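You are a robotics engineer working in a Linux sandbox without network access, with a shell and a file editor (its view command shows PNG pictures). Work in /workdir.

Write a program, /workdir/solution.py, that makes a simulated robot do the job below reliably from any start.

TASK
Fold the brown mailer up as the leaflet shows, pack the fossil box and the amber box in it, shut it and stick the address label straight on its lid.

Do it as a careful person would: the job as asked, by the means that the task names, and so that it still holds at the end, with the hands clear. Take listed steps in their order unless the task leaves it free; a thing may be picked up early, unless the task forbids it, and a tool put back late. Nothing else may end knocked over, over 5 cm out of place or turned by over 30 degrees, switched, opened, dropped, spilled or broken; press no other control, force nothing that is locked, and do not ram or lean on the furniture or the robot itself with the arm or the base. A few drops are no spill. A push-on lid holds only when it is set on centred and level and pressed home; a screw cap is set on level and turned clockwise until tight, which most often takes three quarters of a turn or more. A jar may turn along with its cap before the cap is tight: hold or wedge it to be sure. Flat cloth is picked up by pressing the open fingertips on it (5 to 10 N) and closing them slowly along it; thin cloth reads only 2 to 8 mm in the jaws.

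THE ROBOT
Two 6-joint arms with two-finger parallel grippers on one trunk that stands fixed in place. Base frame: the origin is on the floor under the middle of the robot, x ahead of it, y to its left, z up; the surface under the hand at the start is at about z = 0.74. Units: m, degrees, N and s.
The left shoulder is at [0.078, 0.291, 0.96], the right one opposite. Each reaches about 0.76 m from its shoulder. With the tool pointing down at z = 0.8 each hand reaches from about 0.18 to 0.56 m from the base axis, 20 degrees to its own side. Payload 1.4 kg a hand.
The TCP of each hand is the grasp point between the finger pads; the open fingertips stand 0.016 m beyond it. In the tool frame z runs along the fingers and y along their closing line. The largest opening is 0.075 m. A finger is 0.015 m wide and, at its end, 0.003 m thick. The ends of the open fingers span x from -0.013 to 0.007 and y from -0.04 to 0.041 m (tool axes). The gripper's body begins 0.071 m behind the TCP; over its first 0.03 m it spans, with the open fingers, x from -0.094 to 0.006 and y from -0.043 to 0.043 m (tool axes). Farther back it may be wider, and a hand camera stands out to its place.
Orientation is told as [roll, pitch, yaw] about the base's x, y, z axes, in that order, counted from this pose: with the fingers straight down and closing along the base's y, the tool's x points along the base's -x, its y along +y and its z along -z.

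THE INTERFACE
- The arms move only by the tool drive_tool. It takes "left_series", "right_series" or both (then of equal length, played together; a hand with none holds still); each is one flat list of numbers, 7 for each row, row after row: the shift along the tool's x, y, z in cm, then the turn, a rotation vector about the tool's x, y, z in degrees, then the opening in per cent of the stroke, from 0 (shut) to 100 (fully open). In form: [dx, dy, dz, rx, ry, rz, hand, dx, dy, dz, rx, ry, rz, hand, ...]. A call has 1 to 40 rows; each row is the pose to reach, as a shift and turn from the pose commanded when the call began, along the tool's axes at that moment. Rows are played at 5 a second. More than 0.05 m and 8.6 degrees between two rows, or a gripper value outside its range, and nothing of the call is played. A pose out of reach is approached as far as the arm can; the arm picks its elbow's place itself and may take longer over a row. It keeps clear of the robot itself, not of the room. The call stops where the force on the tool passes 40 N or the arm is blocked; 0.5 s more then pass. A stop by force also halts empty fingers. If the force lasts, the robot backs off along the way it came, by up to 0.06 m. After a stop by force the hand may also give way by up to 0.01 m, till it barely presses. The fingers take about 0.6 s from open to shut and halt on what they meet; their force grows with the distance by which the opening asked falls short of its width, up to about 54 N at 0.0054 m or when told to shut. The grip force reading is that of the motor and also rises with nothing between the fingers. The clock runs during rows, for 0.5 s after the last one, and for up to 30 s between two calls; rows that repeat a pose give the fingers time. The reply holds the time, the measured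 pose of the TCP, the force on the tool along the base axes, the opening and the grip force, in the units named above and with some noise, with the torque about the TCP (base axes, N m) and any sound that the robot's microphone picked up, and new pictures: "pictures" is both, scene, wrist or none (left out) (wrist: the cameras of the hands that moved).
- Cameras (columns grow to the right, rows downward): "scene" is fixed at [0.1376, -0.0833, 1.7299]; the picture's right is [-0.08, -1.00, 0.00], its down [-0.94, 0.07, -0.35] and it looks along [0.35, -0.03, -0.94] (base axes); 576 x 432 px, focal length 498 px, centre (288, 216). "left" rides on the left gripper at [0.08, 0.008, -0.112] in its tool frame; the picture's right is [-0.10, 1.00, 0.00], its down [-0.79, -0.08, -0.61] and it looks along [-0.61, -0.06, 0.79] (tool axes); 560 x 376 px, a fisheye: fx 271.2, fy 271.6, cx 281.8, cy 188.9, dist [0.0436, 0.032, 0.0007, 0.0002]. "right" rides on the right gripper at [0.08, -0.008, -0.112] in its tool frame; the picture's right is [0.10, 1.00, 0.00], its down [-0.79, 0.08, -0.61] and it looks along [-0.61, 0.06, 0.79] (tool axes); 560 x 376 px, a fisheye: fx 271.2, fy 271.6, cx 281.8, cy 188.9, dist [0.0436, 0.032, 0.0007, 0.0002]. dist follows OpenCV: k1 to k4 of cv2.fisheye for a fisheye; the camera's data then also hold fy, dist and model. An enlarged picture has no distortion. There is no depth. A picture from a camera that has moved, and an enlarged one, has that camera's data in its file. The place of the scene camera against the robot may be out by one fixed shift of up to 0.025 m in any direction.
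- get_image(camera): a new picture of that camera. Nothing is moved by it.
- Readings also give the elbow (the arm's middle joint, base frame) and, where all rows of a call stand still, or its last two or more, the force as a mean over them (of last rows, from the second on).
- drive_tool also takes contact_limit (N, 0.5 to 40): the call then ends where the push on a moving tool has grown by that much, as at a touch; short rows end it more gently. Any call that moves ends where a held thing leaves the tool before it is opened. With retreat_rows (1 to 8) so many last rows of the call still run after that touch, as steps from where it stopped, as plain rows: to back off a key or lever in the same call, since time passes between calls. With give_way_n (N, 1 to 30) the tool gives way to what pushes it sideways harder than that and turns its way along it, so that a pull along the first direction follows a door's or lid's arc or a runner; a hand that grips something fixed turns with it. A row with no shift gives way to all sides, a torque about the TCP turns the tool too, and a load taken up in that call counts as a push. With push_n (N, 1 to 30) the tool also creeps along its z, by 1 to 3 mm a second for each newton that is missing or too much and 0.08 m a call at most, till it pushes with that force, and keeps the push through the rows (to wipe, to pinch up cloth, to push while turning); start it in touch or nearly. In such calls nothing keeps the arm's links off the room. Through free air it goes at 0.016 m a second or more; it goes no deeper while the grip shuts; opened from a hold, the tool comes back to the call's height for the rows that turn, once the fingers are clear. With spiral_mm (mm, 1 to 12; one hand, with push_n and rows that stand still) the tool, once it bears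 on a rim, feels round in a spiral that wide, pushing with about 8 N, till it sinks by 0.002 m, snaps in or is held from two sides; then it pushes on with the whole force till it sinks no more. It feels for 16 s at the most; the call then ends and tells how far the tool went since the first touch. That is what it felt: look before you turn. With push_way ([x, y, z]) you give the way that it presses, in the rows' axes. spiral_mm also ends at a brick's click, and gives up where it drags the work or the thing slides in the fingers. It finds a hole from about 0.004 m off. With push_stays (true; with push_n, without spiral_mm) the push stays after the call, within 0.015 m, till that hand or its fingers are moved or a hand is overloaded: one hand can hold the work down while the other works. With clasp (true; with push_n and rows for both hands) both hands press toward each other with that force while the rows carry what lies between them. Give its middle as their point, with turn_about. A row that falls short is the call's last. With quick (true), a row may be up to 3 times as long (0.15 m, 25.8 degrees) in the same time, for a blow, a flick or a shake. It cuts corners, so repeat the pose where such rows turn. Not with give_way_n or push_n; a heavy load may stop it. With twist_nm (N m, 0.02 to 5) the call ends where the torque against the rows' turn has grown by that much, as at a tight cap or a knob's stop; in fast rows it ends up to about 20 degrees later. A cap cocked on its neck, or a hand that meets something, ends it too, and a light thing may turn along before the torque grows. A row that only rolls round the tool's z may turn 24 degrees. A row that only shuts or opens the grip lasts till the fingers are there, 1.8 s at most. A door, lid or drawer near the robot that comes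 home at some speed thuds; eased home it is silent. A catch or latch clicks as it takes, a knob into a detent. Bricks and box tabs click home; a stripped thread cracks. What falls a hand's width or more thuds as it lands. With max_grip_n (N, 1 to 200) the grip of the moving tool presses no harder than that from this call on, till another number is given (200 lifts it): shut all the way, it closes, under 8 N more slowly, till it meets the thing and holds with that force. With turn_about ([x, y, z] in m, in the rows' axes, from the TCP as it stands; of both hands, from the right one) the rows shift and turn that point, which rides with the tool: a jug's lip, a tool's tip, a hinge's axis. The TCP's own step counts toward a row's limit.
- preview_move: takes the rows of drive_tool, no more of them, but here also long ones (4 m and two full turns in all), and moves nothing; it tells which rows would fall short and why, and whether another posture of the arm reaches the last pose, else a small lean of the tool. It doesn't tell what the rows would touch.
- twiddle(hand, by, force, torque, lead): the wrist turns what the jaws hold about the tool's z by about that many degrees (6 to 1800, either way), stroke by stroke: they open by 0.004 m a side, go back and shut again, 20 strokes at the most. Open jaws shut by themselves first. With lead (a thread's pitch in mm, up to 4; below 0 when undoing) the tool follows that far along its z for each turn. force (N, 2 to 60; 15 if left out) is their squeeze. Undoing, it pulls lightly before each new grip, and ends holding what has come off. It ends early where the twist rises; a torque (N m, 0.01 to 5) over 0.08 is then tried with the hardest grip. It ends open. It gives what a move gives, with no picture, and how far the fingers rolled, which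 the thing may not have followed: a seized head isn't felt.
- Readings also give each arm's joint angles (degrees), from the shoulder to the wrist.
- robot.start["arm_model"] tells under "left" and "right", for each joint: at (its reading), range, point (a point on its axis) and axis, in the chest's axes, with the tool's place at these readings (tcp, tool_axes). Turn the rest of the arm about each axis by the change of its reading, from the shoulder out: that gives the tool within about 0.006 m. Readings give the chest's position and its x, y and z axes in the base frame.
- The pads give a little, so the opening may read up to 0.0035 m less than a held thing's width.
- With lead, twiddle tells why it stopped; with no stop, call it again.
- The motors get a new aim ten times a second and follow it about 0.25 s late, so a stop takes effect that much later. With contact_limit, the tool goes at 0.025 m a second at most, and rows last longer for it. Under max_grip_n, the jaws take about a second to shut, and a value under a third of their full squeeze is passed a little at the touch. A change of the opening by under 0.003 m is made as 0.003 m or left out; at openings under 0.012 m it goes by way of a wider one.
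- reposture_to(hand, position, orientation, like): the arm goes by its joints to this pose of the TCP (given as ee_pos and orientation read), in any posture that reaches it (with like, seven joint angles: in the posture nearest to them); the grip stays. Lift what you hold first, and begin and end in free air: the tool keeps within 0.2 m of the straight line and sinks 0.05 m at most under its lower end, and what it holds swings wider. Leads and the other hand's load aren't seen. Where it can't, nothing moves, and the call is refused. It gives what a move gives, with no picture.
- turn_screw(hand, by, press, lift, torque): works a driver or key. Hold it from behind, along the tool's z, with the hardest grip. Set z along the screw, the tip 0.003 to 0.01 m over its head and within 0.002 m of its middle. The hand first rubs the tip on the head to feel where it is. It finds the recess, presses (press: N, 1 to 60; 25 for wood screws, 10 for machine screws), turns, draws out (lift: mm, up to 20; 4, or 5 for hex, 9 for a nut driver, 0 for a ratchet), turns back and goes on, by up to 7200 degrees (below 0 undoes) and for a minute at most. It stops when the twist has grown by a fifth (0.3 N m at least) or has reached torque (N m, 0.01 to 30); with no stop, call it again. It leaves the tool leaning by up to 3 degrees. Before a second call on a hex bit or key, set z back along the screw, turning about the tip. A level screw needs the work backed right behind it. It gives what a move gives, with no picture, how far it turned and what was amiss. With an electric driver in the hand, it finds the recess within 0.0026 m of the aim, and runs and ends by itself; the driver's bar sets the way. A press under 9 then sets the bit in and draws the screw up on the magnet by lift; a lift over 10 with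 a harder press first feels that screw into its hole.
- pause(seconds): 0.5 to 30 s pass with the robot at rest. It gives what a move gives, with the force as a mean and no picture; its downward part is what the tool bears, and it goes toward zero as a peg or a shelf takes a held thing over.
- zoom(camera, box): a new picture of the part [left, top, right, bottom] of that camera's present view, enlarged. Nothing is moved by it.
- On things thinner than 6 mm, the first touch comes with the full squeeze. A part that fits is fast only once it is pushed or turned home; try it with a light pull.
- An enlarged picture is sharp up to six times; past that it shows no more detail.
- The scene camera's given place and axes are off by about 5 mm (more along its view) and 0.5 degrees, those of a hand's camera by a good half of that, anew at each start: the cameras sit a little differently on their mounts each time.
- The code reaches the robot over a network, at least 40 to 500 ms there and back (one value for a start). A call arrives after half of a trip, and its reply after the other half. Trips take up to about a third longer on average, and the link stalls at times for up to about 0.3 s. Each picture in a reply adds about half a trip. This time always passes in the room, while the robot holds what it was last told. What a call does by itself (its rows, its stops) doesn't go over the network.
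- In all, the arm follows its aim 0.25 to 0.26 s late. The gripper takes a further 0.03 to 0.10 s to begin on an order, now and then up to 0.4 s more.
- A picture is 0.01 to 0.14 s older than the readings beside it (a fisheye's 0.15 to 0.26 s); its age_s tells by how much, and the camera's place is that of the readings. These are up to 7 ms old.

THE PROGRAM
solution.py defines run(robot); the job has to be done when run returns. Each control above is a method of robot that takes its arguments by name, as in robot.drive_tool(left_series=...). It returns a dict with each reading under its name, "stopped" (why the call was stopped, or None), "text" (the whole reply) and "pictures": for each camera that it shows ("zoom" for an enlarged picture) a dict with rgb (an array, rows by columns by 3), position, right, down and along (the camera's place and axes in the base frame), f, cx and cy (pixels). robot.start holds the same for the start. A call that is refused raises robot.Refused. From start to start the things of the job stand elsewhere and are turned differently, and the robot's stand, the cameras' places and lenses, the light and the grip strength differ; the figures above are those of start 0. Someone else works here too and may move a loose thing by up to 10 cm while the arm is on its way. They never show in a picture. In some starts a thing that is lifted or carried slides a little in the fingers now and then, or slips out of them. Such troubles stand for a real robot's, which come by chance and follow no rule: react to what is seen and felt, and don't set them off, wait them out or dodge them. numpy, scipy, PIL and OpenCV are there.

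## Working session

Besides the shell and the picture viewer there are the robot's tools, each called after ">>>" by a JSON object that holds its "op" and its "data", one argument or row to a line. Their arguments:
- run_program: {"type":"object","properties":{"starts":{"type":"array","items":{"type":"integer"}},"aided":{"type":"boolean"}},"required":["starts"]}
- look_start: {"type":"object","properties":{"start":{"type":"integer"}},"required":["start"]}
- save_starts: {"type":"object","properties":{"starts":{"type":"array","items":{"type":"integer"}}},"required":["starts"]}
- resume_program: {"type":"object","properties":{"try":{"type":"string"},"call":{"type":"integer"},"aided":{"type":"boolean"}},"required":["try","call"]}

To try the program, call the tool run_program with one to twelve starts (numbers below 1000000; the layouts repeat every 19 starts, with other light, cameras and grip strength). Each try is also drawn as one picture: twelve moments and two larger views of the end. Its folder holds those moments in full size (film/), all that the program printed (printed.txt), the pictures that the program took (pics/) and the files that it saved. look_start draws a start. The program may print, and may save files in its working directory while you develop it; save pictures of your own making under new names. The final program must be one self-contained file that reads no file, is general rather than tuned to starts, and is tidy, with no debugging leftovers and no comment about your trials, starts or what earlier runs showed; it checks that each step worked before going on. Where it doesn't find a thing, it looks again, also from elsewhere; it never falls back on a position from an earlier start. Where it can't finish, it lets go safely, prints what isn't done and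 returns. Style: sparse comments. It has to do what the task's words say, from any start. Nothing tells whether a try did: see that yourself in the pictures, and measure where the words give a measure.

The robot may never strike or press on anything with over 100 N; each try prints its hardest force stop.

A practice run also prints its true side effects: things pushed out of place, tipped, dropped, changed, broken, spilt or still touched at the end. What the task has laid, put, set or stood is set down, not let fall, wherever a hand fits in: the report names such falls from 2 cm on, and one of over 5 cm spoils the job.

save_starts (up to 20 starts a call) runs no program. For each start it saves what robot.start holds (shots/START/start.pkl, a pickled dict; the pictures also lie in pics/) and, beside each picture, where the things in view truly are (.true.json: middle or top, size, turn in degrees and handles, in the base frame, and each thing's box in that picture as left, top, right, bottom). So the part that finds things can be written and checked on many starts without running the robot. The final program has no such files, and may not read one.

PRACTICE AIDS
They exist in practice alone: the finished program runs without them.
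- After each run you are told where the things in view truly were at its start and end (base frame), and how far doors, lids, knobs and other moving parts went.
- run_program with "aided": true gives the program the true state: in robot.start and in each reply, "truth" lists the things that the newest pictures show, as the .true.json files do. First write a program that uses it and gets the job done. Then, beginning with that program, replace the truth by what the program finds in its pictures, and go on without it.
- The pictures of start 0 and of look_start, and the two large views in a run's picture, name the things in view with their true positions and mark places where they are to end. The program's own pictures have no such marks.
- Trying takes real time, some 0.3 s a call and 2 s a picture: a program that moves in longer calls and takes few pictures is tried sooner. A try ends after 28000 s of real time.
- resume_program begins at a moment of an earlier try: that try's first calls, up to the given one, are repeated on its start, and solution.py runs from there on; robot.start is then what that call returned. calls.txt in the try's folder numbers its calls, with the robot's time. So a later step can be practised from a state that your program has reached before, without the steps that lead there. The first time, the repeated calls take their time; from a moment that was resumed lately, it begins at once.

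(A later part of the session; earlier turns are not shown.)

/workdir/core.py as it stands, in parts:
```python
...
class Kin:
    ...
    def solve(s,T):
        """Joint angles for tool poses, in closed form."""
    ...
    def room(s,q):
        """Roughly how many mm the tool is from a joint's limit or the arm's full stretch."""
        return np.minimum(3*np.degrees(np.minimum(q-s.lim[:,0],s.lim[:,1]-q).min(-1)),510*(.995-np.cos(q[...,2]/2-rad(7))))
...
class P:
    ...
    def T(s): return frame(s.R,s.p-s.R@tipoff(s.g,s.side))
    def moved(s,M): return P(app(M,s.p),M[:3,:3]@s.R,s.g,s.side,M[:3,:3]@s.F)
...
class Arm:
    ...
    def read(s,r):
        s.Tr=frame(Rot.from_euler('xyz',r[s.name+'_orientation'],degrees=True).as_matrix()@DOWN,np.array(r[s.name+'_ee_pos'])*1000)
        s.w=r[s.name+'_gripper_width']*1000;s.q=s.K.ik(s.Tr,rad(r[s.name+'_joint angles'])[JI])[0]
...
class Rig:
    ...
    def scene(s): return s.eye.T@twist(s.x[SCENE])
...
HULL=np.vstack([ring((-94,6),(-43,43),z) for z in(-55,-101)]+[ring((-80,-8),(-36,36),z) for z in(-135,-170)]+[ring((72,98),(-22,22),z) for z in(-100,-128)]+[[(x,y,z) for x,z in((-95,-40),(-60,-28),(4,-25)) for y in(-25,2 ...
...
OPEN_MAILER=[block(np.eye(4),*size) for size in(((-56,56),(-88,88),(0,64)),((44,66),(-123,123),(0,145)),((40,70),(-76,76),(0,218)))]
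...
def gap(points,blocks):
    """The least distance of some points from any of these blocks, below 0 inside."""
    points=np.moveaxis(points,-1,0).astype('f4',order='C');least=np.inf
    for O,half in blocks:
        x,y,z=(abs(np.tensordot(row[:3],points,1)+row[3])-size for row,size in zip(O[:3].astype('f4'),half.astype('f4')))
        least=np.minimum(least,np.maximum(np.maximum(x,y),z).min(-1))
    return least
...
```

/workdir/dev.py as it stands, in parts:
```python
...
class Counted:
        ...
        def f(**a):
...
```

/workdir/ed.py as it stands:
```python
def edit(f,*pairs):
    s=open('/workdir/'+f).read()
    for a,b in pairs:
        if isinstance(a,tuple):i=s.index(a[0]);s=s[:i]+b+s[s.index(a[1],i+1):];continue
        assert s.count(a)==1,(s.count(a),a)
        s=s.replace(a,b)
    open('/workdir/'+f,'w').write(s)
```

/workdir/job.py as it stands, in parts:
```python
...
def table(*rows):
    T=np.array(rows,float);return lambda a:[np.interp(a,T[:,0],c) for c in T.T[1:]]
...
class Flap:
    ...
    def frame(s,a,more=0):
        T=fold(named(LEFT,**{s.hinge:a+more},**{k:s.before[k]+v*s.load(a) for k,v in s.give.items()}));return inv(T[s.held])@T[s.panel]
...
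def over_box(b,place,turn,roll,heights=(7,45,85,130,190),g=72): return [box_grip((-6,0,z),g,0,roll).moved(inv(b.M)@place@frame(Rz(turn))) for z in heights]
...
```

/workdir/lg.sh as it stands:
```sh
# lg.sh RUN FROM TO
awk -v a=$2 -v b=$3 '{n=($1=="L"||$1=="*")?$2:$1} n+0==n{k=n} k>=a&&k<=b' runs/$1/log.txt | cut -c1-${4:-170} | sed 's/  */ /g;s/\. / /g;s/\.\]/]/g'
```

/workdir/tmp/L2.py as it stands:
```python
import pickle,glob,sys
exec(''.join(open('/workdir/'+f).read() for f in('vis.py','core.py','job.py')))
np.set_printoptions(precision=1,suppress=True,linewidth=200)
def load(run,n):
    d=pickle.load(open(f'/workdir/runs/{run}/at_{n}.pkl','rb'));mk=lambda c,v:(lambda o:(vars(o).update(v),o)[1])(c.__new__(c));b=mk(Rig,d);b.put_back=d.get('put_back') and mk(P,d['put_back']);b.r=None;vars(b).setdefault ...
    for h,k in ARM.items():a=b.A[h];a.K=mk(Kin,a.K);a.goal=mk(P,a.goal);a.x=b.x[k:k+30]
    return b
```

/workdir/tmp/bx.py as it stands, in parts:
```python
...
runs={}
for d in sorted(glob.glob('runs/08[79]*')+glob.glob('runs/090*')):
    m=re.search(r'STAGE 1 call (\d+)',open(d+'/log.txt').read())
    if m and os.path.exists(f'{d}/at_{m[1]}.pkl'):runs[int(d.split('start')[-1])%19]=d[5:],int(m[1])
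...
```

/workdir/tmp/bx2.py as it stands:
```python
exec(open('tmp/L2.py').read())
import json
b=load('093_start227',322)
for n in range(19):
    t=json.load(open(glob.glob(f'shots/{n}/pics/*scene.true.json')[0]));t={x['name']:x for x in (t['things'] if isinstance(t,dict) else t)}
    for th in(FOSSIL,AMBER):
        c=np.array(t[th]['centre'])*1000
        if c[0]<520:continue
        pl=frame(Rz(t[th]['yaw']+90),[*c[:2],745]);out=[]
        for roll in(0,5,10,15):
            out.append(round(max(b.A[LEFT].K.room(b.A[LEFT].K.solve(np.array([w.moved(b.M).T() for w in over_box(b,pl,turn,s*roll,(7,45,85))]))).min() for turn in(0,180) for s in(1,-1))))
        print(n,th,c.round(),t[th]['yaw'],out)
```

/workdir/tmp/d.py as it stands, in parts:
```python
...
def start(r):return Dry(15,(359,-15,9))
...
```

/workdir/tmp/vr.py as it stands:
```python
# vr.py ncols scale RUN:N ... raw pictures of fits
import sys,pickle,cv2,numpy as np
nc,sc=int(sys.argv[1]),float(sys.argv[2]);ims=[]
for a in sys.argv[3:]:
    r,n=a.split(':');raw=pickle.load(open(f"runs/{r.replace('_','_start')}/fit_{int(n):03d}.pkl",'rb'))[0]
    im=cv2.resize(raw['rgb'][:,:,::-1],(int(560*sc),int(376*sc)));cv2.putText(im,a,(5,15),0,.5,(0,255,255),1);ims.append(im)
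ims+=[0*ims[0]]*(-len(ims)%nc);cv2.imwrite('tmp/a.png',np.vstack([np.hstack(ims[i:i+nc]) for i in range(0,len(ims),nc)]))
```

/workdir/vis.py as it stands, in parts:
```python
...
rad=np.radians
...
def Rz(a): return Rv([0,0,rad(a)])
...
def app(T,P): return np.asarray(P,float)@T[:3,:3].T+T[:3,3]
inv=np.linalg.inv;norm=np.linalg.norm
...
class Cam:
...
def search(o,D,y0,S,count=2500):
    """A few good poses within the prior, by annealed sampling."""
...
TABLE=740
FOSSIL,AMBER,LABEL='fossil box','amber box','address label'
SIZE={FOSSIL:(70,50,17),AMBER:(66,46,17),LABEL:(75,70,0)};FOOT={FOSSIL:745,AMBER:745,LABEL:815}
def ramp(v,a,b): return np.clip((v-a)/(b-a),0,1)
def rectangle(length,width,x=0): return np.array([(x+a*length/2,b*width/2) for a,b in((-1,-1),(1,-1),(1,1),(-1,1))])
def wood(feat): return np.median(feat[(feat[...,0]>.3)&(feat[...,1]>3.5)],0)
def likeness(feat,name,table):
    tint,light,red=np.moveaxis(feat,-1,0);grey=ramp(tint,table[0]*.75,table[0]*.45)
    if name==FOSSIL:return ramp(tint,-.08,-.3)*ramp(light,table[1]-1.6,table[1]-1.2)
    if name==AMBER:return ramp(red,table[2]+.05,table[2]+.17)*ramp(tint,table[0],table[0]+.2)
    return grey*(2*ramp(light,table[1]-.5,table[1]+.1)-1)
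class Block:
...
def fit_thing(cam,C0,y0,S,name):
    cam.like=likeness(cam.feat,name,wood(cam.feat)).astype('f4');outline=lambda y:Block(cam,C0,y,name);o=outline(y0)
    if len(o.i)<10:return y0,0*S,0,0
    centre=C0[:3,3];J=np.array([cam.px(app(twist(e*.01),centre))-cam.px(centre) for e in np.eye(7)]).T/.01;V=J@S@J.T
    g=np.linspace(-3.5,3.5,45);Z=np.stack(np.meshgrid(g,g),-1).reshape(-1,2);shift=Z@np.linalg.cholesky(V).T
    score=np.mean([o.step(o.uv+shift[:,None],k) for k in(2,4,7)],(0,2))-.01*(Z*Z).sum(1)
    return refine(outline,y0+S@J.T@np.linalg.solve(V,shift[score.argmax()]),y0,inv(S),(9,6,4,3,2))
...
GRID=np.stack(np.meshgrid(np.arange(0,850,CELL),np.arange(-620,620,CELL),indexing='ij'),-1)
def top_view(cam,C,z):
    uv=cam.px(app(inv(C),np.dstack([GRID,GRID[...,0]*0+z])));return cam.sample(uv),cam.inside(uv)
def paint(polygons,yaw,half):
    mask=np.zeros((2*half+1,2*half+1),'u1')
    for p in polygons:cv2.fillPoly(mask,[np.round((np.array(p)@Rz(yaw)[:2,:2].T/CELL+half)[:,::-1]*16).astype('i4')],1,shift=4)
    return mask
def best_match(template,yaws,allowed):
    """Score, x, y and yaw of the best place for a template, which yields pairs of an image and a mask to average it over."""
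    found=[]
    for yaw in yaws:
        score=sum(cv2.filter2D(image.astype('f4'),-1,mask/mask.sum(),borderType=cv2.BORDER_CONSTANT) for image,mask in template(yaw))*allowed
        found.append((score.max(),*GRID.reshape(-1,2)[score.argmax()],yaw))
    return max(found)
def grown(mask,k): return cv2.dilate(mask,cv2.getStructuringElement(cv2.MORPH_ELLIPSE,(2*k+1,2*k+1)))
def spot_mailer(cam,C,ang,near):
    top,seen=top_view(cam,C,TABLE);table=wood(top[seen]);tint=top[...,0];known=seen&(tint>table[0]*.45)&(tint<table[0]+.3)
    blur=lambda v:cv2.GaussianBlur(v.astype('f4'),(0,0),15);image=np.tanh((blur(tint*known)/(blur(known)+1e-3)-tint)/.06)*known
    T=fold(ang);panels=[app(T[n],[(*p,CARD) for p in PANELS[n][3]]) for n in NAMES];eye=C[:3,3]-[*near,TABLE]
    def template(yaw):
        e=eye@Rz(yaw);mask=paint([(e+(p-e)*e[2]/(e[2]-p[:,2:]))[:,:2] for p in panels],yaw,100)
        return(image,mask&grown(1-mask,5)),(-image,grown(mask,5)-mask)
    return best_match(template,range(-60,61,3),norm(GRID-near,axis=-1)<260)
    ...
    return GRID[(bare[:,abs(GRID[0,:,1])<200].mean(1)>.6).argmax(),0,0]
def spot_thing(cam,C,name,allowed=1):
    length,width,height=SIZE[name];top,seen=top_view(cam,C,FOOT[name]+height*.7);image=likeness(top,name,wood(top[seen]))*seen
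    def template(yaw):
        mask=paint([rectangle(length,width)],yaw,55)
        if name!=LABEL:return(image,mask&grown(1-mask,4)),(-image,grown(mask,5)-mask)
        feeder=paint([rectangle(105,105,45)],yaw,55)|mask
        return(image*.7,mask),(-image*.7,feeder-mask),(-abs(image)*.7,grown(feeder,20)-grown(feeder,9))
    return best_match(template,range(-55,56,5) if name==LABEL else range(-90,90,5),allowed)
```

```bash
cd /workdir && python3 - <<'E'
from ed import edit
edit('vis.py',
("return grey*(2*ramp(light,table[1]-.5,table[1]+.1)-1)","return grey*np.clip((light-table[1]+.1)/.5,-1,1.4)"),
(("def spot_thing(","    return best_match(template,range(-55,56,5)"),
'''def spot_thing(cam,C,name,allowed):
    length,width,height=SIZE[name];top,seen=top_view(cam,C,FOOT[name]+height*.7);image=likeness(top,name,wood(top[seen]))*seen
    mask=lambda yaw:paint([rectangle(length,width)],yaw,80)
    def box(yaw): return(image,mask(yaw)&grown(1-mask(yaw),4)),(-image,grown(mask(yaw),5)-mask(yaw))
    if name!=LABEL:return best_match(box,range(-90,90,5),allowed)
    score,*near,_=best_match(box,range(-45,45,9),allowed);eye=C[:3,3]-[*near,FOOT[LABEL]]
    def on_feeder(yaw):
        e=eye@Rz(yaw);corners=np.array([(*p,z) for p in rectangle(120,118,45) for z in(0,TABLE-FOOT[LABEL])])
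        body=paint([cv2.convexHull(seen_at(corners,e).astype('f4'))[:,0]],yaw,80)|mask(yaw);dark=np.minimum(abs(image)*3,1)
        return(*box(yaw),(dark,body-mask(yaw)),(-dark,grown(body,12)-grown(body,2)))
    return(score,*best_match(on_feeder,range(-70,71,4),norm(GRID-near,axis=-1)<15)[1:])
'''),
("    return best_match(template,range(-55,56,5) if name==LABEL else range(-90,90,5),allowed)\n",""),
("def spot_mailer(","def seen_at(points,eye): return(eye+(points-eye)*eye[2]/(eye[2]-points[:,2:]))[:,:2]\ndef spot_mailer("),
("e=eye@Rz(yaw);mask=paint([(e+(p-e)*e[2]/(e[2]-p[:,2:]))[:,:2] for p in panels],yaw,100)","mask=paint([seen_at(p,eye@Rz(yaw)) for p in panels],yaw,100)"))
E
tail -16 vis.py | cut -c1-100 | head -5
cat > tmp/ls.py <<'E'
exec(open('tmp/L2.py').read())
import json,os,time
from multiprocessing import Pool
def truth(n):
    t=json.load(open(glob.glob(f'shots/{n%19}/pics/*scene.true.json')[0]));return {x['name']:x for x in (t['things'] if isinstance(t,dict) else t)}
def one(f):
    n=int(re.search(r'start(\d+)',f)[1]);raw=json.load(open(f[:-3]+'json'));raw['rgb']=cv2.imread(f)[:,:,::-1];cam=Cam(raw);t=truth(n)
    if LABEL not in t:return
    c=np.array(t[LABEL]['centre'])*1000;yaw=t[LABEL]['yaw']+90;m=np.array(t['brown mailer']['centre'][:2])*1000
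    allowed=(abs(GRID-(460,-215))<(260,325)).all(-1)&(norm(GRID-m,axis=-1)>120)
    s,x,y,a=spot_thing(cam,cam.T,LABEL,allowed)
    return int(f[5:8]),n,s,x-c[0],y-c[1],(a-yaw+180)%360-180
fs=[f for d in sorted(glob.glob('runs/089*')+glob.glob('runs/09*')) for f in glob.glob(d+'/pics/00[23]_scene.png')]
with Pool(4) as p:R=np.array([r for r in p.map(one,fs) if r])
np.set_printoptions(precision=2)
print(len(R),np.percentile(R[:,2:],[0,10,50,90,100],axis=0));print(R[(abs(R[:,5])>6)|(R[:,2]<.7)|(norm(R[:,3:5],axis=1)>30)])
E
nproc; time python3 tmp/ls.py
```

```text
        board=paint([rectangle(40,400,20)],yaw,85);return(grey,board),(-grey,paint([rectangle(70,470
    return best_match(template,range(-30,31,3),(GRID[...,0]>450)&(abs(GRID[...,1])<250))
def spot_edge(cam,C):
    top,seen=top_view(cam,C,TABLE);bare=(top[...,0]>wood(top[seen])[0]*.5)&seen
    return GRID[(bare[:,abs(GRID[0,:,1])<200].mean(1)>.6).argmax(),0,0]
2
36 [[   0.26 -308.    -18.     -5.  ]
 [   1.18  -15.     -7.     -3.5 ]
 [   1.41   -3.      3.5     0.  ]
 [   1.54    4.5    16.5     3.  ]
 [   1.64   18.     60.     37.  ]]
[[  89.     22.      0.26 -308.     60.     37.  ]
 [  90.     22.      0.26 -308.     60.     37.  ]]
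real	0m20.714s
user	0m39.891s
sys	0m0.364s
```

```bash
cd /workdir && cat > tmp/ls2.py <<'E'
exec(open('tmp/L2.py').read())
import json,os,time
for d in sorted(glob.glob('runs/093*')+glob.glob('runs/090*')):
    out=[];n=int(d.split('start')[1]);t=json.load(open(glob.glob(f'shots/{n%19}/pics/*scene.true.json')[0]));t={x['name']:x for x in (t['things'] if isinstance(t,dict) else t)}
    L=open(d+'/log.txt').read()
    for m in re.finditer(r' L (\d+) (\w+) (FAILED)? *(\d+)/([\d.]+) address label',L):
        raw,C0,y0,S,y,name=pickle.load(open(f'{d}/fit_{int(m[1]):03d}.pkl','rb'));cam=Cam(raw);y,H,hits,share=fit_thing(cam,C0,y0,S,name);s=f'{m[1]}{m[2][0]}:{m[5][1:]}>{share:.2f}'
        if m[2]=='right' and cam.T[2,3]>1050:
            sc,x,yy,a=spot_thing(cam,cam.T,LABEL,(abs(GRID-(460,-215))<(260,325)).all(-1));c=np.array(t[LABEL]['centre'])*1000;s+=f'[{sc:.2f} {x-c[0]:.0f} {yy-c[1]:.0f} {(a-t[LABEL]["yaw"]-90+180)%360-180:.0f}]'
        out.append(s.replace('0.','.'))
    if out:print(d[5:].replace('start',''),*out[:14])
E
python3 tmp/ls2.py
```

```text
090_22 429s:.21>.22 431s:.21>.22 433s:.21>.22
090_23 520s:.94>1.00 522r:.98>1.00 524r:.87>.90 526r:.81>.85 545s:.39>.26 547s:.96>1.00 549r:.94>.93 551r:.91>.92 553r:.89>.90 572s:.75>.89
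090_26 503s:.10>.11 505s:.11>.13 507s:.11>.10 513s:.10>.12 515s:.11>.11 517s:.11>.13
090_32 442s:.95>1.00 444r:.57>.94 446r:.55>.83 448r:.58>.83 467s:.00>1.00
090_33 427s:.94>1.00 429r:.81>.86 431r:.59>.96 433r:.59>.98 452s:.00>1.00
090_34 435s:.96>1.00 437r:.81>.96 439r:.76>.98 441r:.50>.93 460s:.00>1.00
090_37 445s:.50>.49 451s:.52>.48 453r:.71>.76 455r:.68>.53 457r:.58>.61 476s:.05>.05
090_49 464s:.96>1.00 466r:.60>.94 468r:.47>.78 470r:.34>.75 489s:.00>1.00
093_200 26r:.96>1.00[1.29 -4 -1 1] 477r:.96>1.00[1.28 -4 -1 1] 480r:.69>.94 482r:.46>.86 484r:.36>.98 506r:.24>.24[1.15 20 275 25] 509r:.20>.20[1.16 26 278 -59] 515r:.24>.24[1.15 20 278 25] 518r:.20>.14[1.16 26 278 -59]
093_209 26r:.13>.18[1.37 0 -4 -1] 29r:.97>1.00[1.37 3 -1 -1] 469r:.15>.17[1.36 0 -4 -1] 472r:.95>1.00[1.37 0 -1 -1] 475r:.92>.97 477r:.83>.98 479r:.56>.93 499r:.96>.88
093_210 18s:.95>1.00 489s:.95>1.00 491r:.52>.95 493r:.50>.98 495r:.30>.91 515r:.32>.33 518s:.45>.45 520r:.49>.50 522r:.38>.39 524r:.44>.38 547r:.31>.31 550s:.45>.26 552r:.51>.51 554r:.38>.35
093_214 18s:.95>1.00 439s:.95>1.00 441r:.58>.96 443r:.45>.66 445r:.21>.42 465r:.86>.87
093_215 18s:.95>1.00 454s:.95>1.00 456r:.96>1.00 458r:.82>.89 460r:.80>.87 480r:.00>1.00
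093_218 18s:.13>.13 21r:.98>1.00[1.41 -1 2 2] 473s:.10>.14 476r:.32>.28[1.39 -1 2 2] 479r:.96>1.00[1.25 -1 -1 2] 482r:.92>.94 484r:.93>.97 486r:.77>1.00 506r:.00>1.00
093_22 26s:.08>.09 29r:.19>.26[1.18 19 -3 1] 32r:.57>.74[1.21 10 -3 1] 443s:.09>.08 446r:.28>.31[1.17 16 0 1] 449r:.61>.69[1.22 10 -3 1] 452r:.08>.52 453r:.11>.53 457s:.08>.10 460r:.24>.38[1.15 19 -3 1] 463r:.43>.65[1.20 13 -3 1] 466r:.12>.65 467r:.08>.67 471s:.08>.07
093_221 18s:.95>1.00
093_225 26r:.15>.13[1.32 0 3 -2] 29r:.00>1.00[.59 0 3 -2] 522r:.15>.15[1.33 0 3 -2] 525r:.00>1.00[.60 0 3 -2] 528r:.86>.97 530r:.84>.97 532r:.67>.94 554r:.91>.98
093_226 18s:.95>1.00 453s:.95>1.00 455r:.51>.91 457r:.50>.79 459r:.52>.79
093_227 26r:.95>1.00[1.40 30 12 4]
```

```bash
cd /workdir && grep -h -A1 "put_box<step l \[-25" runs/093*/log.txt runs/090*/log.txt | grep "^ L" | awk '{print ($4=="FAILED"?"F"$5 $6:$4 $5)}' | tr '\n' ' '; python3 - <<'E'
exec(open('/workdir/tmp/L2.py').read())
np.set_printoptions(precision=2)
raw=pickle.load(open('/workdir/runs/093_start221/fit_369.pkl','rb'))[0];c=Cam(raw)
print(wood(c.feat),[ (c.rgb[v,u],c.feat[v,u]) for u,v in((250,115),(280,105),(300,150),(200,250),(350,250))])
E
L=""; for s in 221:389 218:0 22:0 200:0 225:0 214:0; do r=${s%:*}; n=$(awk '/STAGE 7/{print p;exit} /L [0-9]+ scene/{p=$2}' runs/093_start$r/log.txt); L="$L 093_$r:${n:-389}"; done; python3 tmp/vr.py 3 .8 $L
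```

```text
32/0.46fossil 22/0.34amber 34/0.49fossil 23/0.37amber 34/0.51fossil F17/0.27amber 32/0.48fossil 17/0.28amber 34/0.51fossil 19/0.31amber 33/0.49fossil 18/0.28amber 36/0.54fossil 21/0.33amber F15/0.21fossil 34/0.49fossil 24/0.38amber 34/0.52fossil 20/0.31amber 24/0.36fossil 31/0.48amber 33/0.49fossil 29/0.45amber 34/0.51fossil 26/0.40amber 33/0.50fossil 33/0.51amber 35/0.51fossil 31/0.48amber 23/0.33fossil F14/0.22amber 32/0.48fossil F13/0.19fossil 20/0.31amber 26/0.37fossil 34/0.51fossil 29/0.46amber [0.67 4.32 0.26] [(array([ 7, 11, 17], dtype=uint8), array([-0.66,  2.76, -0.27], dtype=float32)), (array([64, 55, 40], dtype=uint8), array([0.4 , 4.05, 0.13], dtype=float32)), (array([27, 21, 12], dtype=uint8), array([0.73, 3.07, 0.21], dtype=float32)), (array([16, 14, 12], dtype=uint8), array([0.25, 2.9 , 0.1 ], dtype=float32)), (array([47, 48, 43], dtype=uint8), array([ 0.07,  3.91, -0.01], dtype=float32))]
```

View /workdir/tmp/a.png

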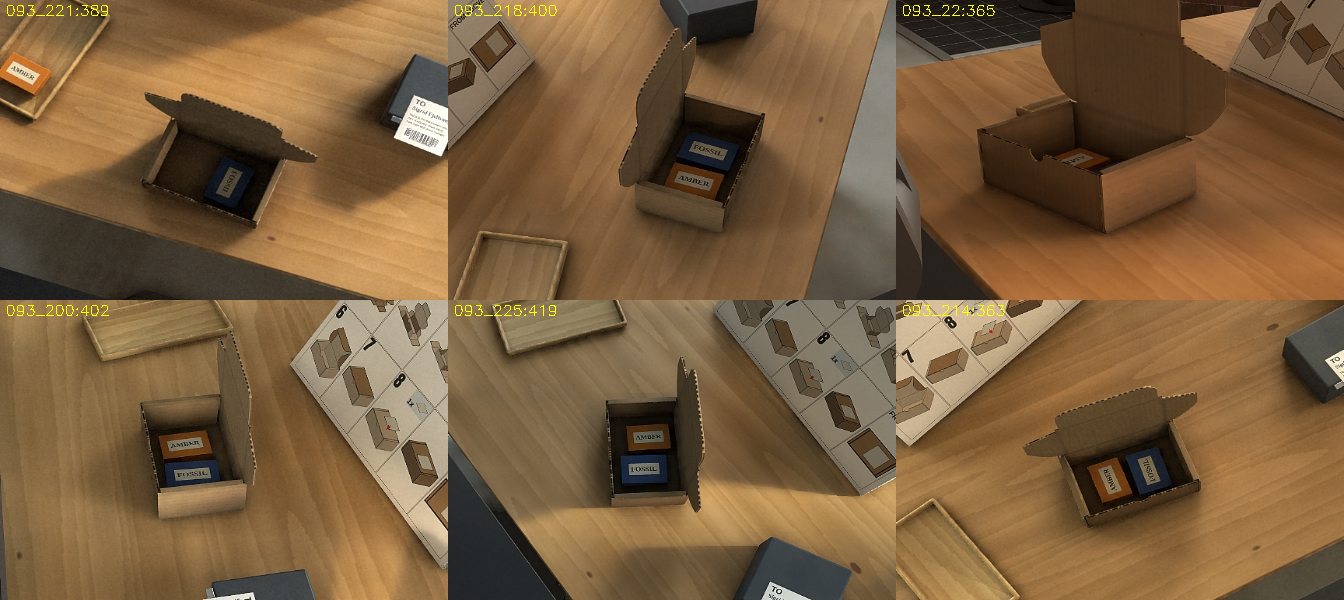

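```bash
cd /workdir && cat > tmp/bx3.py <<'E'
exec(open('tmp/L2.py').read())
b=load('093_start227',322);b.x[:3]=405,65,rad(12);pl=frame(Rz(-71),[616,301,745]);K=b.A[1].K
print(inv(b.obstacles[3][0])[:3,3],np.degrees(np.arctan2(*inv(b.obstacles[3][0])[1::-1,1]))-90)
for turn in(0,180):
  for roll in(-20,-10,0,10,20):
    T=np.array([w.moved(b.M).T() for w in over_box(b,pl,turn,roll)]);pts=np.array([app(t,HULL) for t in T])
    print(turn,roll,'room',K.room(K.solve(T)).round(),'board',gap(pts,b.obstacles[3:]).round(),'mailer',gap(pts,[(O@inv(b.M),half) for O,half in OPEN_MAILER]).round(),(pts[...,2].min()-740).round())
E
python3 tmp/bx3.py; python3 -c "
import json,glob
t=json.load(open('shots/18/pics/000_scene.true.json'));t=t['things'] if isinstance(t,dict) else t
for x in t:
    if 'leaf' in x['name'] or 'tray' in x['name']:print(x)"
```

```text
[891.6  45.  849.3] -2.999999999999986
0 -20 room [-14. -24. -36. -48. -64.] board [ 93. 103. 113. 125. 140.] mailer [162. 162. 162. 162. 162.] 34.0
0 -10 room [ -3.  -3. -10. -23. -40.] board [111. 120. 131. 142. 158.] mailer [150. 150. 150. 150. 150.] 40.0
0 0 room [  2.  -3.  -3.  -3. -15.] board [129. 139. 149. 161. 176.] mailer [139. 139. 139. 139. 140.] 45.0
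0 10 room [44. 39. 31. 19. -3.] board [148. 158. 168. 180. 195.] mailer [116. 116. 119. 119. 119.] 40.0
0 20 room [85. 81. 73. 61. 38.] board [164. 173. 184. 195. 211.] mailer [ 84.  84.  97.  97. 101.] 34.0
180 -20 room [-12. -12. -12. -12. -28.] board [113. 122. 133. 144. 160.] mailer [ 92.  92.  92.  93. 100.] 34.0
180 -10 room [ -7.  -7. -19. -33. -50.] board [104. 113. 124. 135. 151.] mailer [118. 118. 118. 118. 118.] 40.0
180 0 room [-18. -29. -41. -53. -69.] board [ 94. 104. 114. 126. 142.] mailer [140. 140. 140. 140. 140.] 45.0
180 10 room [-40. -50. -61. -73. -88.] board [ 83.  92. 103. 114. 130.] mailer [157. 157. 157. 157. 157.] 40.0
180 20 room [ -60.  -70.  -81.  -92. -107.] board [ 70.  80.  90. 102. 117.] mailer [172. 172. 172. 172. 172.] 34.0
```

```bash
cd /workdir && sed -i "s/Rz(t\[th\]\['yaw'\]+90)/Rz(t[th]['yaw'])/;s/(0,5,10,15)/(0,6,12,16)/;s/(7,45,85))/(7,45,85,130))/;s/c\[0\]<520/c[0]<480/" tmp/bx2.py && python3 tmp/bx2.py; grep -h "take_box<step l.* 12\.\] err" runs/09*/log.txt | awk '{$1=$1};1' | sed 's/.*err//;s/F.*w/w/' | awk 'NR%2==1{a=$0;next}{print a, "|", $0}' | sed 's/\. / /g' | tr -s ' ' | head -40 | column -c 200
```

```text
0 fossil box [532. 252. 753.] -103.0 [32, 57, 82, 83]
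1 amber box [525. 379. 753.] 109.0 [38, 63, 88, 91]
3 amber box [568. 308. 753.] 103.0 [10, 35, 60, 77]
5 fossil box [503. 306. 753.] -79.0 [65, 90, 93, 93]
8 amber box [513. 251. 753.] 25.0 [123, 137, 151, 161]
9 fossil box [604. 326. 753.] -169.0 [56, 60, 64, 66]
9 amber box [586. 420. 753.] -169.0 [62, 63, 64, 64]
11 fossil box [481. 287. 753.] 1.0 [161, 163, 165, 164]
11 amber box [483. 191. 753.] 1.0 [151, 159, 166, 163]
12 fossil box [562. 297. 753.] -102.0 [14, 39, 65, 82]
15 fossil box [484. 263. 753.] -87.0 [67, 83, 83, 83]
16 amber box [502. 208. 753.] 73.0 [48, 74, 75, 75]
18 fossil box [625. 304. 753.] -72.0 [-3, -3, 17, 34]
18 amber box [534. 275. 753.] -72.0 [55, 79, 104, 121]bash: column: command not found
```

```bash
cd /workdir && for s in 218 215 226 200; do echo == $s; grep -B3 -A1 -E "TROUBLE|MOVED" runs/093_start$s/log.txt | cut -c1-190 | sed 's/  */ /g;s/\. / /g;s/\.\]/]/g' | head -18; done
```

```text
== 218
 98 slide<settle l [ 0 120 14] err [-1.1 1.9 -2 ] F [-0.1 -0 1.7] w 0.0
 98 slide<settle r [ -20 -120 14] err [ 0 1.1 -1.5] F [-0.2 -0.2 0.7] w 0.0
 TEXT ['stopped in row 3 (right hand): the force on the tool passed its limit at 40 N (the readings are from after the stop); the commanded pose is now the measured one']
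* TROUBLE 101 moving the mailer : stopped in row 3 (right hand): the force on the tool passed its limit at 40 N (the readings are from after the stop); the commanded pose is now the measured
 102 withdraw<recover l [ -4 124 6] err [-3 0.2 -0.8] F [0.4 0.2 0.5] w 26.0
== 215
 146 slide<settle r [ -20 -120 2] err [-0.1 -4.1 3.3] F [ 0.2 1.1 -9.5] w 0.0
 147 slide<settle l [ 53 193 2] err [4.8 4 3.1] F [ 1.3 2.3 -6.9] w 0.0
 147 slide<settle r [ 90 -48 2] err [ 0.4 -1.2 2.3] F [ 3.1 1.8 -7.1] w 0.0
* 148 MOVED fossil box [1 4 0]
* 148 MOVED amber box [ 1 10 0]
 L 148 left 147/0.70 [440 96 -15] err [-2.6 3.7 0.2] tip [11.6 8.5 -0.1] front=16 back=86 earBL=-9(-9) earBR=-9(-9)
 L 149 right 162/0.78 [439 94 -15] err [-4 2 0.1] tip [2.9 5.9 1.8] front=15 back=84 earBL=-9(-9) earBR=-10(-9)
 150 slide<settle l [-10 138 2] err [1 1.3 2.5] F [ 1 2.3 -7.1] w 0.0
 150 slide<settle r [ 12 -105 2] err [5.6 2.4 3.4] F [ 2.8 2 -6.7] w 0.0
* 151 MOVED amber box [0 4 0]
 L 151 left 194/0.88 [451 100 -12] err [-5.4 1.9 0.2] tip [0.5 1.3 0.3] front=14 back=84 earBL=-9(-9) earBR=-10(-9)
 L 152 right 166/0.83 [451 100 -12] err [-4.9 1.9 0.4] tip [-0.6 0.3 0.4] front=14 back=83 earBL=-9(-9) earBR=-9(-9)
 153 slide<settle l [-12 131 20] err [-0.4 -0.2 0.3] F [ 0.1 0 -0.2] w 0.0
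 153 slide<settle r [ 1 -112 21] err [-2.5 -2.8 -3.5] F [0.1 0.1 1 ] w 0.0
* 155 MOVED swap tray [ 1 10 0]
 L 155 scene 290/0.70 [451 98 -12] err [-5.4 0.3 0.4] front=15 back=83 earBL=-9 earBR=-9
== 226
 328 take_box<step l [ 6 224 45] err [-0.8 -1.5 0.4] F [ 0.1 0.3 -0.1] w 72.0
 L 329 left FAILED 17/0.22 fossil box [375 338 -84] err [ -31.8 1.3 -271.8] tip [0 0 0] 
 L 330 left FAILED 14/0.18 fossil box [375 338 -84] err [ -31.8 1.3 -271.8] tip [0 0 0] 
* TROUBLE 330 packing the fossil box : the fossil box is not where it was ['step', 'take_box']
 331 withdraw<recover l [ 6 224 45] err [-0.9 -1.3 -1 ] F [-0.1 0.4 0.8] w 72.0
== 200
 L 371 left FAILED 8/0.33 amber box [609 25 -75] err [ 248 -340 -86] tip [0 0 0] 
 372 from_above<find l [-30 1 260] err [ 0.7 -0.9 1.9] F [ 0 0.1 -0.6] w 74.9
 L 374 left FAILED 11/0.92 amber box [396 376 -80] err [ 35 11 -91] tip [0 0 0] 
* TROUBLE 375 packing the amber box : the amber box is not to be seen ['step']
 L 376 scene 226/0.57 [413 62 1] err [2.8 4.8 0.3] 
--
 L 506 right FAILED 5/0.24 address label [717 7 -40] err [279 -51 -68] tip [0 0 0] 
 507 from_above<find r [-173 -336 260] err [2.1 0.8 1.9] F [-0.2 -0.3 -0.6] w 74.9
 L 509 right FAILED 7/0.20 address label [ 624 -149 -55] err [ 186 -207 -83] tip [0 0 0] 
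* TROUBLE 509 sticking the label on : [390 70 929] is out of reach for the right arm ['<lambda>', 'take_label', 'find', 'from_above', 'swing', 'go']
 L 511 scene 171/0.51 [427 78 29] err [3.2 8.2 1.1] 
--
 L 515 right FAILED 5/0.24 address label [717 10 -40] err [279 -48 -68] tip [0 0 0] 
 516 from_above<find r [-173 -337 260] err [2.7 1.6 3.4] F [-0.2 -0.5 -1.2] w 74.7
 L 518 right FAILED 7/0.20 address label [ 624 -149 -55] err [ 186 -207 -83] tip [0 0 0] 
* TROUBLE 518 sticking the label on : [390 70 929] is out of reach for the right arm ['<lambda>', 'take_label', 'find', 'from_above', 'swing', 'go']
 L 520 scene 186/0.56 [427 78 29] err [3.3 8.3 1.1] 
```

```bash
cd /workdir && bash lg.sh 093_start226 324 337 130; bash lg.sh 093_start218 92 101 140; grep -B4 "40 N" runs/093_start215/log.txt | cut -c1-150 | sed 's/  */ /g'; grep "plan" runs/093_start215/log.txt | cut -c1-150 | head -12
```

```text
 L 325 scene 105/0.80 fossil box [375 338 -84] err [ -1.6 -0.1 -269.7] 
 326 take_box<step l [ 6 224 85] err [ 2 -0.8 -1.3] F [-0.4 0.4 1.1] w 72.0
 L 327 left 60/0.79 fossil box [375 338 -84] err [ -1.8 0.3 -269.8] tip [0.1 0.3 0.4] 
 328 take_box<step l [ 6 224 45] err [-0.8 -1.5 0.4] F [ 0.1 0.3 -0.1] w 72.0
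 L 329 left FAILED 17/0.22 fossil box [375 338 -84] err [ -31.8 1.3 -271.8] tip [0 0 0] 
 L 330 left FAILED 14/0.18 fossil box [375 338 -84] err [ -31.8 1.3 -271.8] tip [0 0 0] 
* TROUBLE 330 packing the fossil box : the fossil box is not where it was ['step', 'take_box']
 331 withdraw<recover l [ 6 224 45] err [-0.9 -1.3 -1 ] F [-0.1 0.4 0.8] w 72.0
 332 withdraw<recover l [ 6 244 110] err [-0.9 -0.1 0.5] F [ 0.2 -0.1 -0.3] w 72.0
 L 334 scene 266/0.63 [393 121 6] err [-0.2 1.8 0.3] 
 L 336 scene 77/0.59 fossil box [406 337 -82] err [ -1.5 0.2 -270.1] 
 337 take_box<step l [ 36 220 85] err [-1.3 -1.9 0.2] F [ 0.1 0.4 -0 ] w 72.5
 L 92 left 111/0.73 [382 65 23] err [-9.7 3.2 1.5] tip [-0 -0.3 -0.8] front=13(13) back=23(22)
 L 93 scene 74/0.67 [382 65 23] err [-9.6 3.2 1.5] front=13(13) back=23(22)
* 93 creasing the front wall ok [382 65 23] front=13(13) back=23(22)
* STAGE 2 call 94 t 233.3 stand_back
 plan raise_back {'h': 1} [382.4 65.2 23.5] 17 [378 60 24] [11.8 18.6] 0.4
 plan raise_back {'h': -1} [382.4 65.2 23.5] 27 [378 100 -30] [-30 27] 0.5
 plan raise_back {'h': -1} [382.4 65.2 23.5] 17 [378 100 -30] [-30 27] 0.4
 95 slide<settle l [ 0 120 50] err [-0 0.6 -1.5] F [-0.2 0.1 1.2] w 0.0
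 95 slide<settle r [ -20 -120 50] err [ 2.3 1.2 -0.3] F [-0.3 -0.2 0.4] w 0.0
 L 96 left 115/0.61 [381 65 23] err [-10.7 3.3 1.5] tip [ 2.7 0.3 -0.4] front=13(13) back=23
 L 97 right 140/0.78 [381 65 23] err [-10.9 3.2 1.5] tip [ 1.3 -0.1 0.8] front=13(13) back=23
 98 slide<settle l [ 0 120 14] err [-1.1 1.9 -2 ] F [-0.1 -0 1.7] w 0.0
 98 slide<settle r [ -20 -120 14] err [ 0 1.1 -1.5] F [-0.2 -0.2 0.7] w 0.0
 TEXT ['stopped in row 3 (right hand): the force on the tool passed its limit at 40 N (the readings are from after the stop); the commande
* TROUBLE 101 moving the mailer : stopped in row 3 (right hand): the force on the tool passed its limit at 40 N (the readings are from after
 40 flick<<genexpr> l [209. 101. 12.] err [0.8 0.1 0.8] F [-0.1 -0.1 -0.3] w 29.8
 41 flick<<genexpr> l [209. 101. -1.] err [ 0.6 -0.1 2.4] F [ 0.1 -0.1 -0.9] w 29.5
 42 flick<<genexpr> l [201. 98. 1.] err [1.8 1.1 0.5] F [-2.1 -0.9 -1.1] w 29.8
 43 flick<<genexpr> l [201. 98. 1.] err [1.7 1. 0.4] F [-4. -1.5 -4.1] w 30.1
 TEXT ['stopped in row 7 (right hand): the force on the tool passed its limit at 40 N (the readings are from after the stop); the commanded pose is 
 plan crease_back {'h': 1} [307.9  95.5  28.3] 16 [318.  60.  12.] [10.7 15.3] 0.5
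 plan crease_back {'h': -1} [307.9  95.5  28.3] 15 [318.  80. -12.] [-30.   14.6] 0.5
 plan crease_back {'h': 1} [307.9  95.5  28.3] 16 [318.  60.  12.] [10.7 15.3] 0.5
 plan raise_back {'h': 1} [320.4  58.   13.6] 15 [366.  80.  24.] [12.3 18.7] 0.5
 plan raise_back {'h': -1} [320.4  58.   13.6] 22 [330.  60. -18.] [-30.   22.4] 0.5
 plan raise_back {'h': -1} [320.4  58.   13.6] 13 [330.  60. -18.] [-30.   22.4] 0.4
 plan raise_front {'h': 1} [336.9  58.4 -19.9] 28 [450. 100. -12.] [-22.8  27.7] 0.4
 plan raise_front {'h': -1} [336.9  58.4 -19.9] 21 [438.  80.  18.] [-30.   26.4] 0.4
 plan raise_front {'h': 1} [336.9  58.4 -19.9] 28 [450. 100. -12.] [-22.8  27.7] 0.4
 plan back_ear {'h': -1} [452.5  98.4 -11.4] 9 [450. 100. -12.] [13.2 16.1] 1.4
 plan nudge_back {'h': -1} [453.7  97.  -11.5] 26 [426.  60. -24.] [ 1.7 36. ] 0.1
 plan close_side {'h': -1} [432.1  56.1 -23.1] 16 [450.  80.   6.] [ 2.3 23. ] 0.6
```

```bash
cd /workdir && n=$(grep "TROUBLE.*mailer is not where" runs/093_start226/log.txt | awk '{print $3}'); bash lg.sh 093_start226 $((n-9)) $((n+8)) 190
```

```text
* STAGE 0 call 0 t 0 survey_table
 L 3 scene 244/0.87 [280 38 30] err [-1.1 -8.7 -0.1] 
 4 look_round<loud l [ 99 101 110] err [-0.2 0.7 -2.4] F [-0.1 0 1.7] w 74.9
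 4 look_round<loud r [ 4 -163 110] err [-2.3 0.1 -3.3] F [ 0.1 -0 1.5] w 74.6
 L 6 left 117/0.62 [276 45 30] err [-5 -2.2 -0.1] tip [-2 -9.1 -1.2] 
 L 8 right 150/0.74 [279 46 30] err [-1.6 -0.9 0 ] tip [-1.4 -1.5 2.9] 
```

```bash
cd /workdir && grep -n -B7 -A9 "TROUBLE.*mailer" runs/093_start226/log.txt | cut -c1-190 | sed 's/  */ /g;s/\. / /g;s/\.\]/]/g' | head -40; cat runs/093_start226/printed.txt
```

```text
packing the fossil box: the fossil box is not where it was
sticking the label on: the mailer is not where it was
```

```bash
cd /workdir && tail -42 runs/093_start226/log.txt | grep -v take_label | cut -c1-150 | sed 's/  */ /g;s/\. / /g;s/\.\]/]/g' | sed -n '10,34p'
```

```text
 L 449 scene 206/0.49 [418 82 35] err [-3 0.3 0.2] lid=92 tuck=88 wingL=90 wingR=99
 L 451 scene 200/0.48 [418 83 35] err [-2.7 0.6 0.2] lid=92 tuck=88 wingL=90 wingR=99
* 451 shutting the lid ok [418 82 35] lid=92 tuck=88 wingL=90 wingR=99
* STAGE 9 call 451 t 1366.8 label_lid
 L 453 scene 155/0.95 address label [ 411 -269 14] err [ 0.2 4.7 -0.1] 
 L 455 right 41/0.51 address label [ 411 -272 14] err [-0.5 2 -0.1] tip [ 1.1 2.3 -0 ] 
 L 457 right 44/0.50 address label [ 410 -272 14] err [-0.7 1.8 -0 ] tip [-0.1 0 -0.1] 
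 L 459 right 49/0.52 address label [ 410 -272 14] err [-0.7 1.7 -0 ] tip [ 0.1 -0.4 0.2] 
 462 press_down<hold_lid l [ 32 68 101] err [-2.4 0.6 -1.1] F [0.3 0.3 0.3] w 0.0
 L 463 left 188/0.51 [418 82 35] err - tip [-0.4 1 -0.1] wingL=92(89)
 464 press_down<hold_lid l [32 68 78] err [-3.2 0.7 -1.1] F [0.5 0.2 0.3] w 0.0
 465 press_down<hold_lid l [32 68 63] err [-3.9 1.4 -1.3] F [ 0.5 -0.1 0.1] w 0.0
 466 bear<press_down l [32 68 61] err [-3.9 1.7 -0.8] F [ 0.5 -0.7 -12.5] w 0.0
 467 lay_label<loud r [ -0 -20 166] err [0.1 2.4 5 ] F [ 1.6 0 -1.5] w 0.0
 L 468 right 119/0.49 [418 82 35] err - tip [-2.4 1.6 -2.7] wingL=92(89)
 469 lay_label<loud r [ -0 -20 118] err [0.3 2 3.3] F [ 1.1 0 -1.2] w 0.0
 L 470 right 124/0.46 [417 81 35] err - tip [-0.7 1 -0.8] wingL=92(89)
 471 lay_label<loud r [-17 -20 69] err [ 2.3 -0.3 2.1] F [-0.5 -0 0.1] w 0.0
 472 lay_label<loud r [-17 -20 69] err [1.9 1.2 0.5] F [-1.3 -0.5 1.1] w 12.5
 473 lay_label<loud r [-57 -20 94] err [-14.3 -3.4 -14 ] F [-1.4 0.5 0.8] w 12.5
 L 476 scene 170/0.41 [418 82 35] err [-3.1 0.4 0.3] 
 L 478 scene 173/0.42 [418 83 35] err [-2.6 0.6 0.3] 
 479 label_on_lid<said r [ 38 -20 121] err [-24.1 -9 -44.6] F [ 0.3 0.9 10.4] w 40.3
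 L 480 right FAILED 73/0.17 [418 82 35] err [ 18.9 -52.6 0.3] tip [0 0 0] wingL=92(89) wingR=92(98)
 L 481 right FAILED 88/0.20 [418 82 35] err [ 18.9 -52.6 0.3] tip [0 0 0] wingL=92(89) wingR=92(98)
```

```bash
cd /workdir && tail -12 runs/093_start226/log.txt | cut -c1-150 | sed 's/  */ /g;s/\. / /g;s/\.\]/]/g'; bash lg.sh 093_start226 481 490 150;  n=$(awk '/ L 48[3-9] scene/{print $2;exit}' runs/093_start226/log.txt); python3 tmp/vr.py 3 1 093_226:478 093_226:480 093_226:$n
```

```text
 L 470 right 124/0.46 [417 81 35] err - tip [-0.7 1 -0.8] wingL=92(89)
 471 lay_label<loud r [-17 -20 69] err [ 2.3 -0.3 2.1] F [-0.5 -0 0.1] w 0.0
 472 lay_label<loud r [-17 -20 69] err [1.9 1.2 0.5] F [-1.3 -0.5 1.1] w 12.5
 473 lay_label<loud r [-57 -20 94] err [-14.3 -3.4 -14 ] F [-1.4 0.5 0.8] w 12.5
 L 476 scene 170/0.41 [418 82 35] err [-3.1 0.4 0.3] 
 L 478 scene 173/0.42 [418 83 35] err [-2.6 0.6 0.3] 
 479 label_on_lid<said r [ 38 -20 121] err [-24.1 -9 -44.6] F [ 0.3 0.9 10.4] w 40.3
 L 480 right FAILED 73/0.17 [418 82 35] err [ 18.9 -52.6 0.3] tip [0 0 0] wingL=92(89) wingR=92(98)
 L 481 right FAILED 88/0.20 [418 82 35] err [ 18.9 -52.6 0.3] tip [0 0 0] wingL=92(89) wingR=92(98)
 482 withdraw<recover r [ 38 -20 121] err [-23.9 -9.6 -44.2] F [ 0.2 1 10.3] w 40.3
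* END 482 Trouble('[460 88 865] is out of reach for the right arm') [('recover', 616), ('aside', 505), ('go', 1039), ('go', 485)]
* truth topR=83 wingR=98 innerR=96 outerR=90 earFR=90 lid=92 tuck=88 front=89 back=91 wingL=89 topL=81 innerL=98 outerL=90
 L 481 right FAILED 88/0.20 [418 82 35] err [ 18.9 -52.6 0.3] tip [0 0 0] wingL=92(89) wingR=92(98)
 482 withdraw<recover r [ 38 -20 121] err [-23.9 -9.6 -44.2] F [ 0.2 1 10.3] w 40.3
* END 482 Trouble('[460 88 865] is out of reach for the right arm') [('recover', 616), ('aside', 505), ('go', 1039), ('go', 485)]
* truth topR=83 wingR=98 innerR=96 outerR=90 earFR=90 lid=92 tuck=88 front=89 back=91 wingL=89 topL=81 innerL=98 outerL=90Traceback (most recent call last):
  File "/workdir/tmp/vr.py", line 5, in <module>
    r,n=a.split(':');raw=pickle.load(open(f"runs/{r.replace('_','_start')}/fit_{int(n):03d}.pkl",'rb'))[0]
                                                                                ~~~^^^
ValueError: invalid literal for int() with base 10: ''
```

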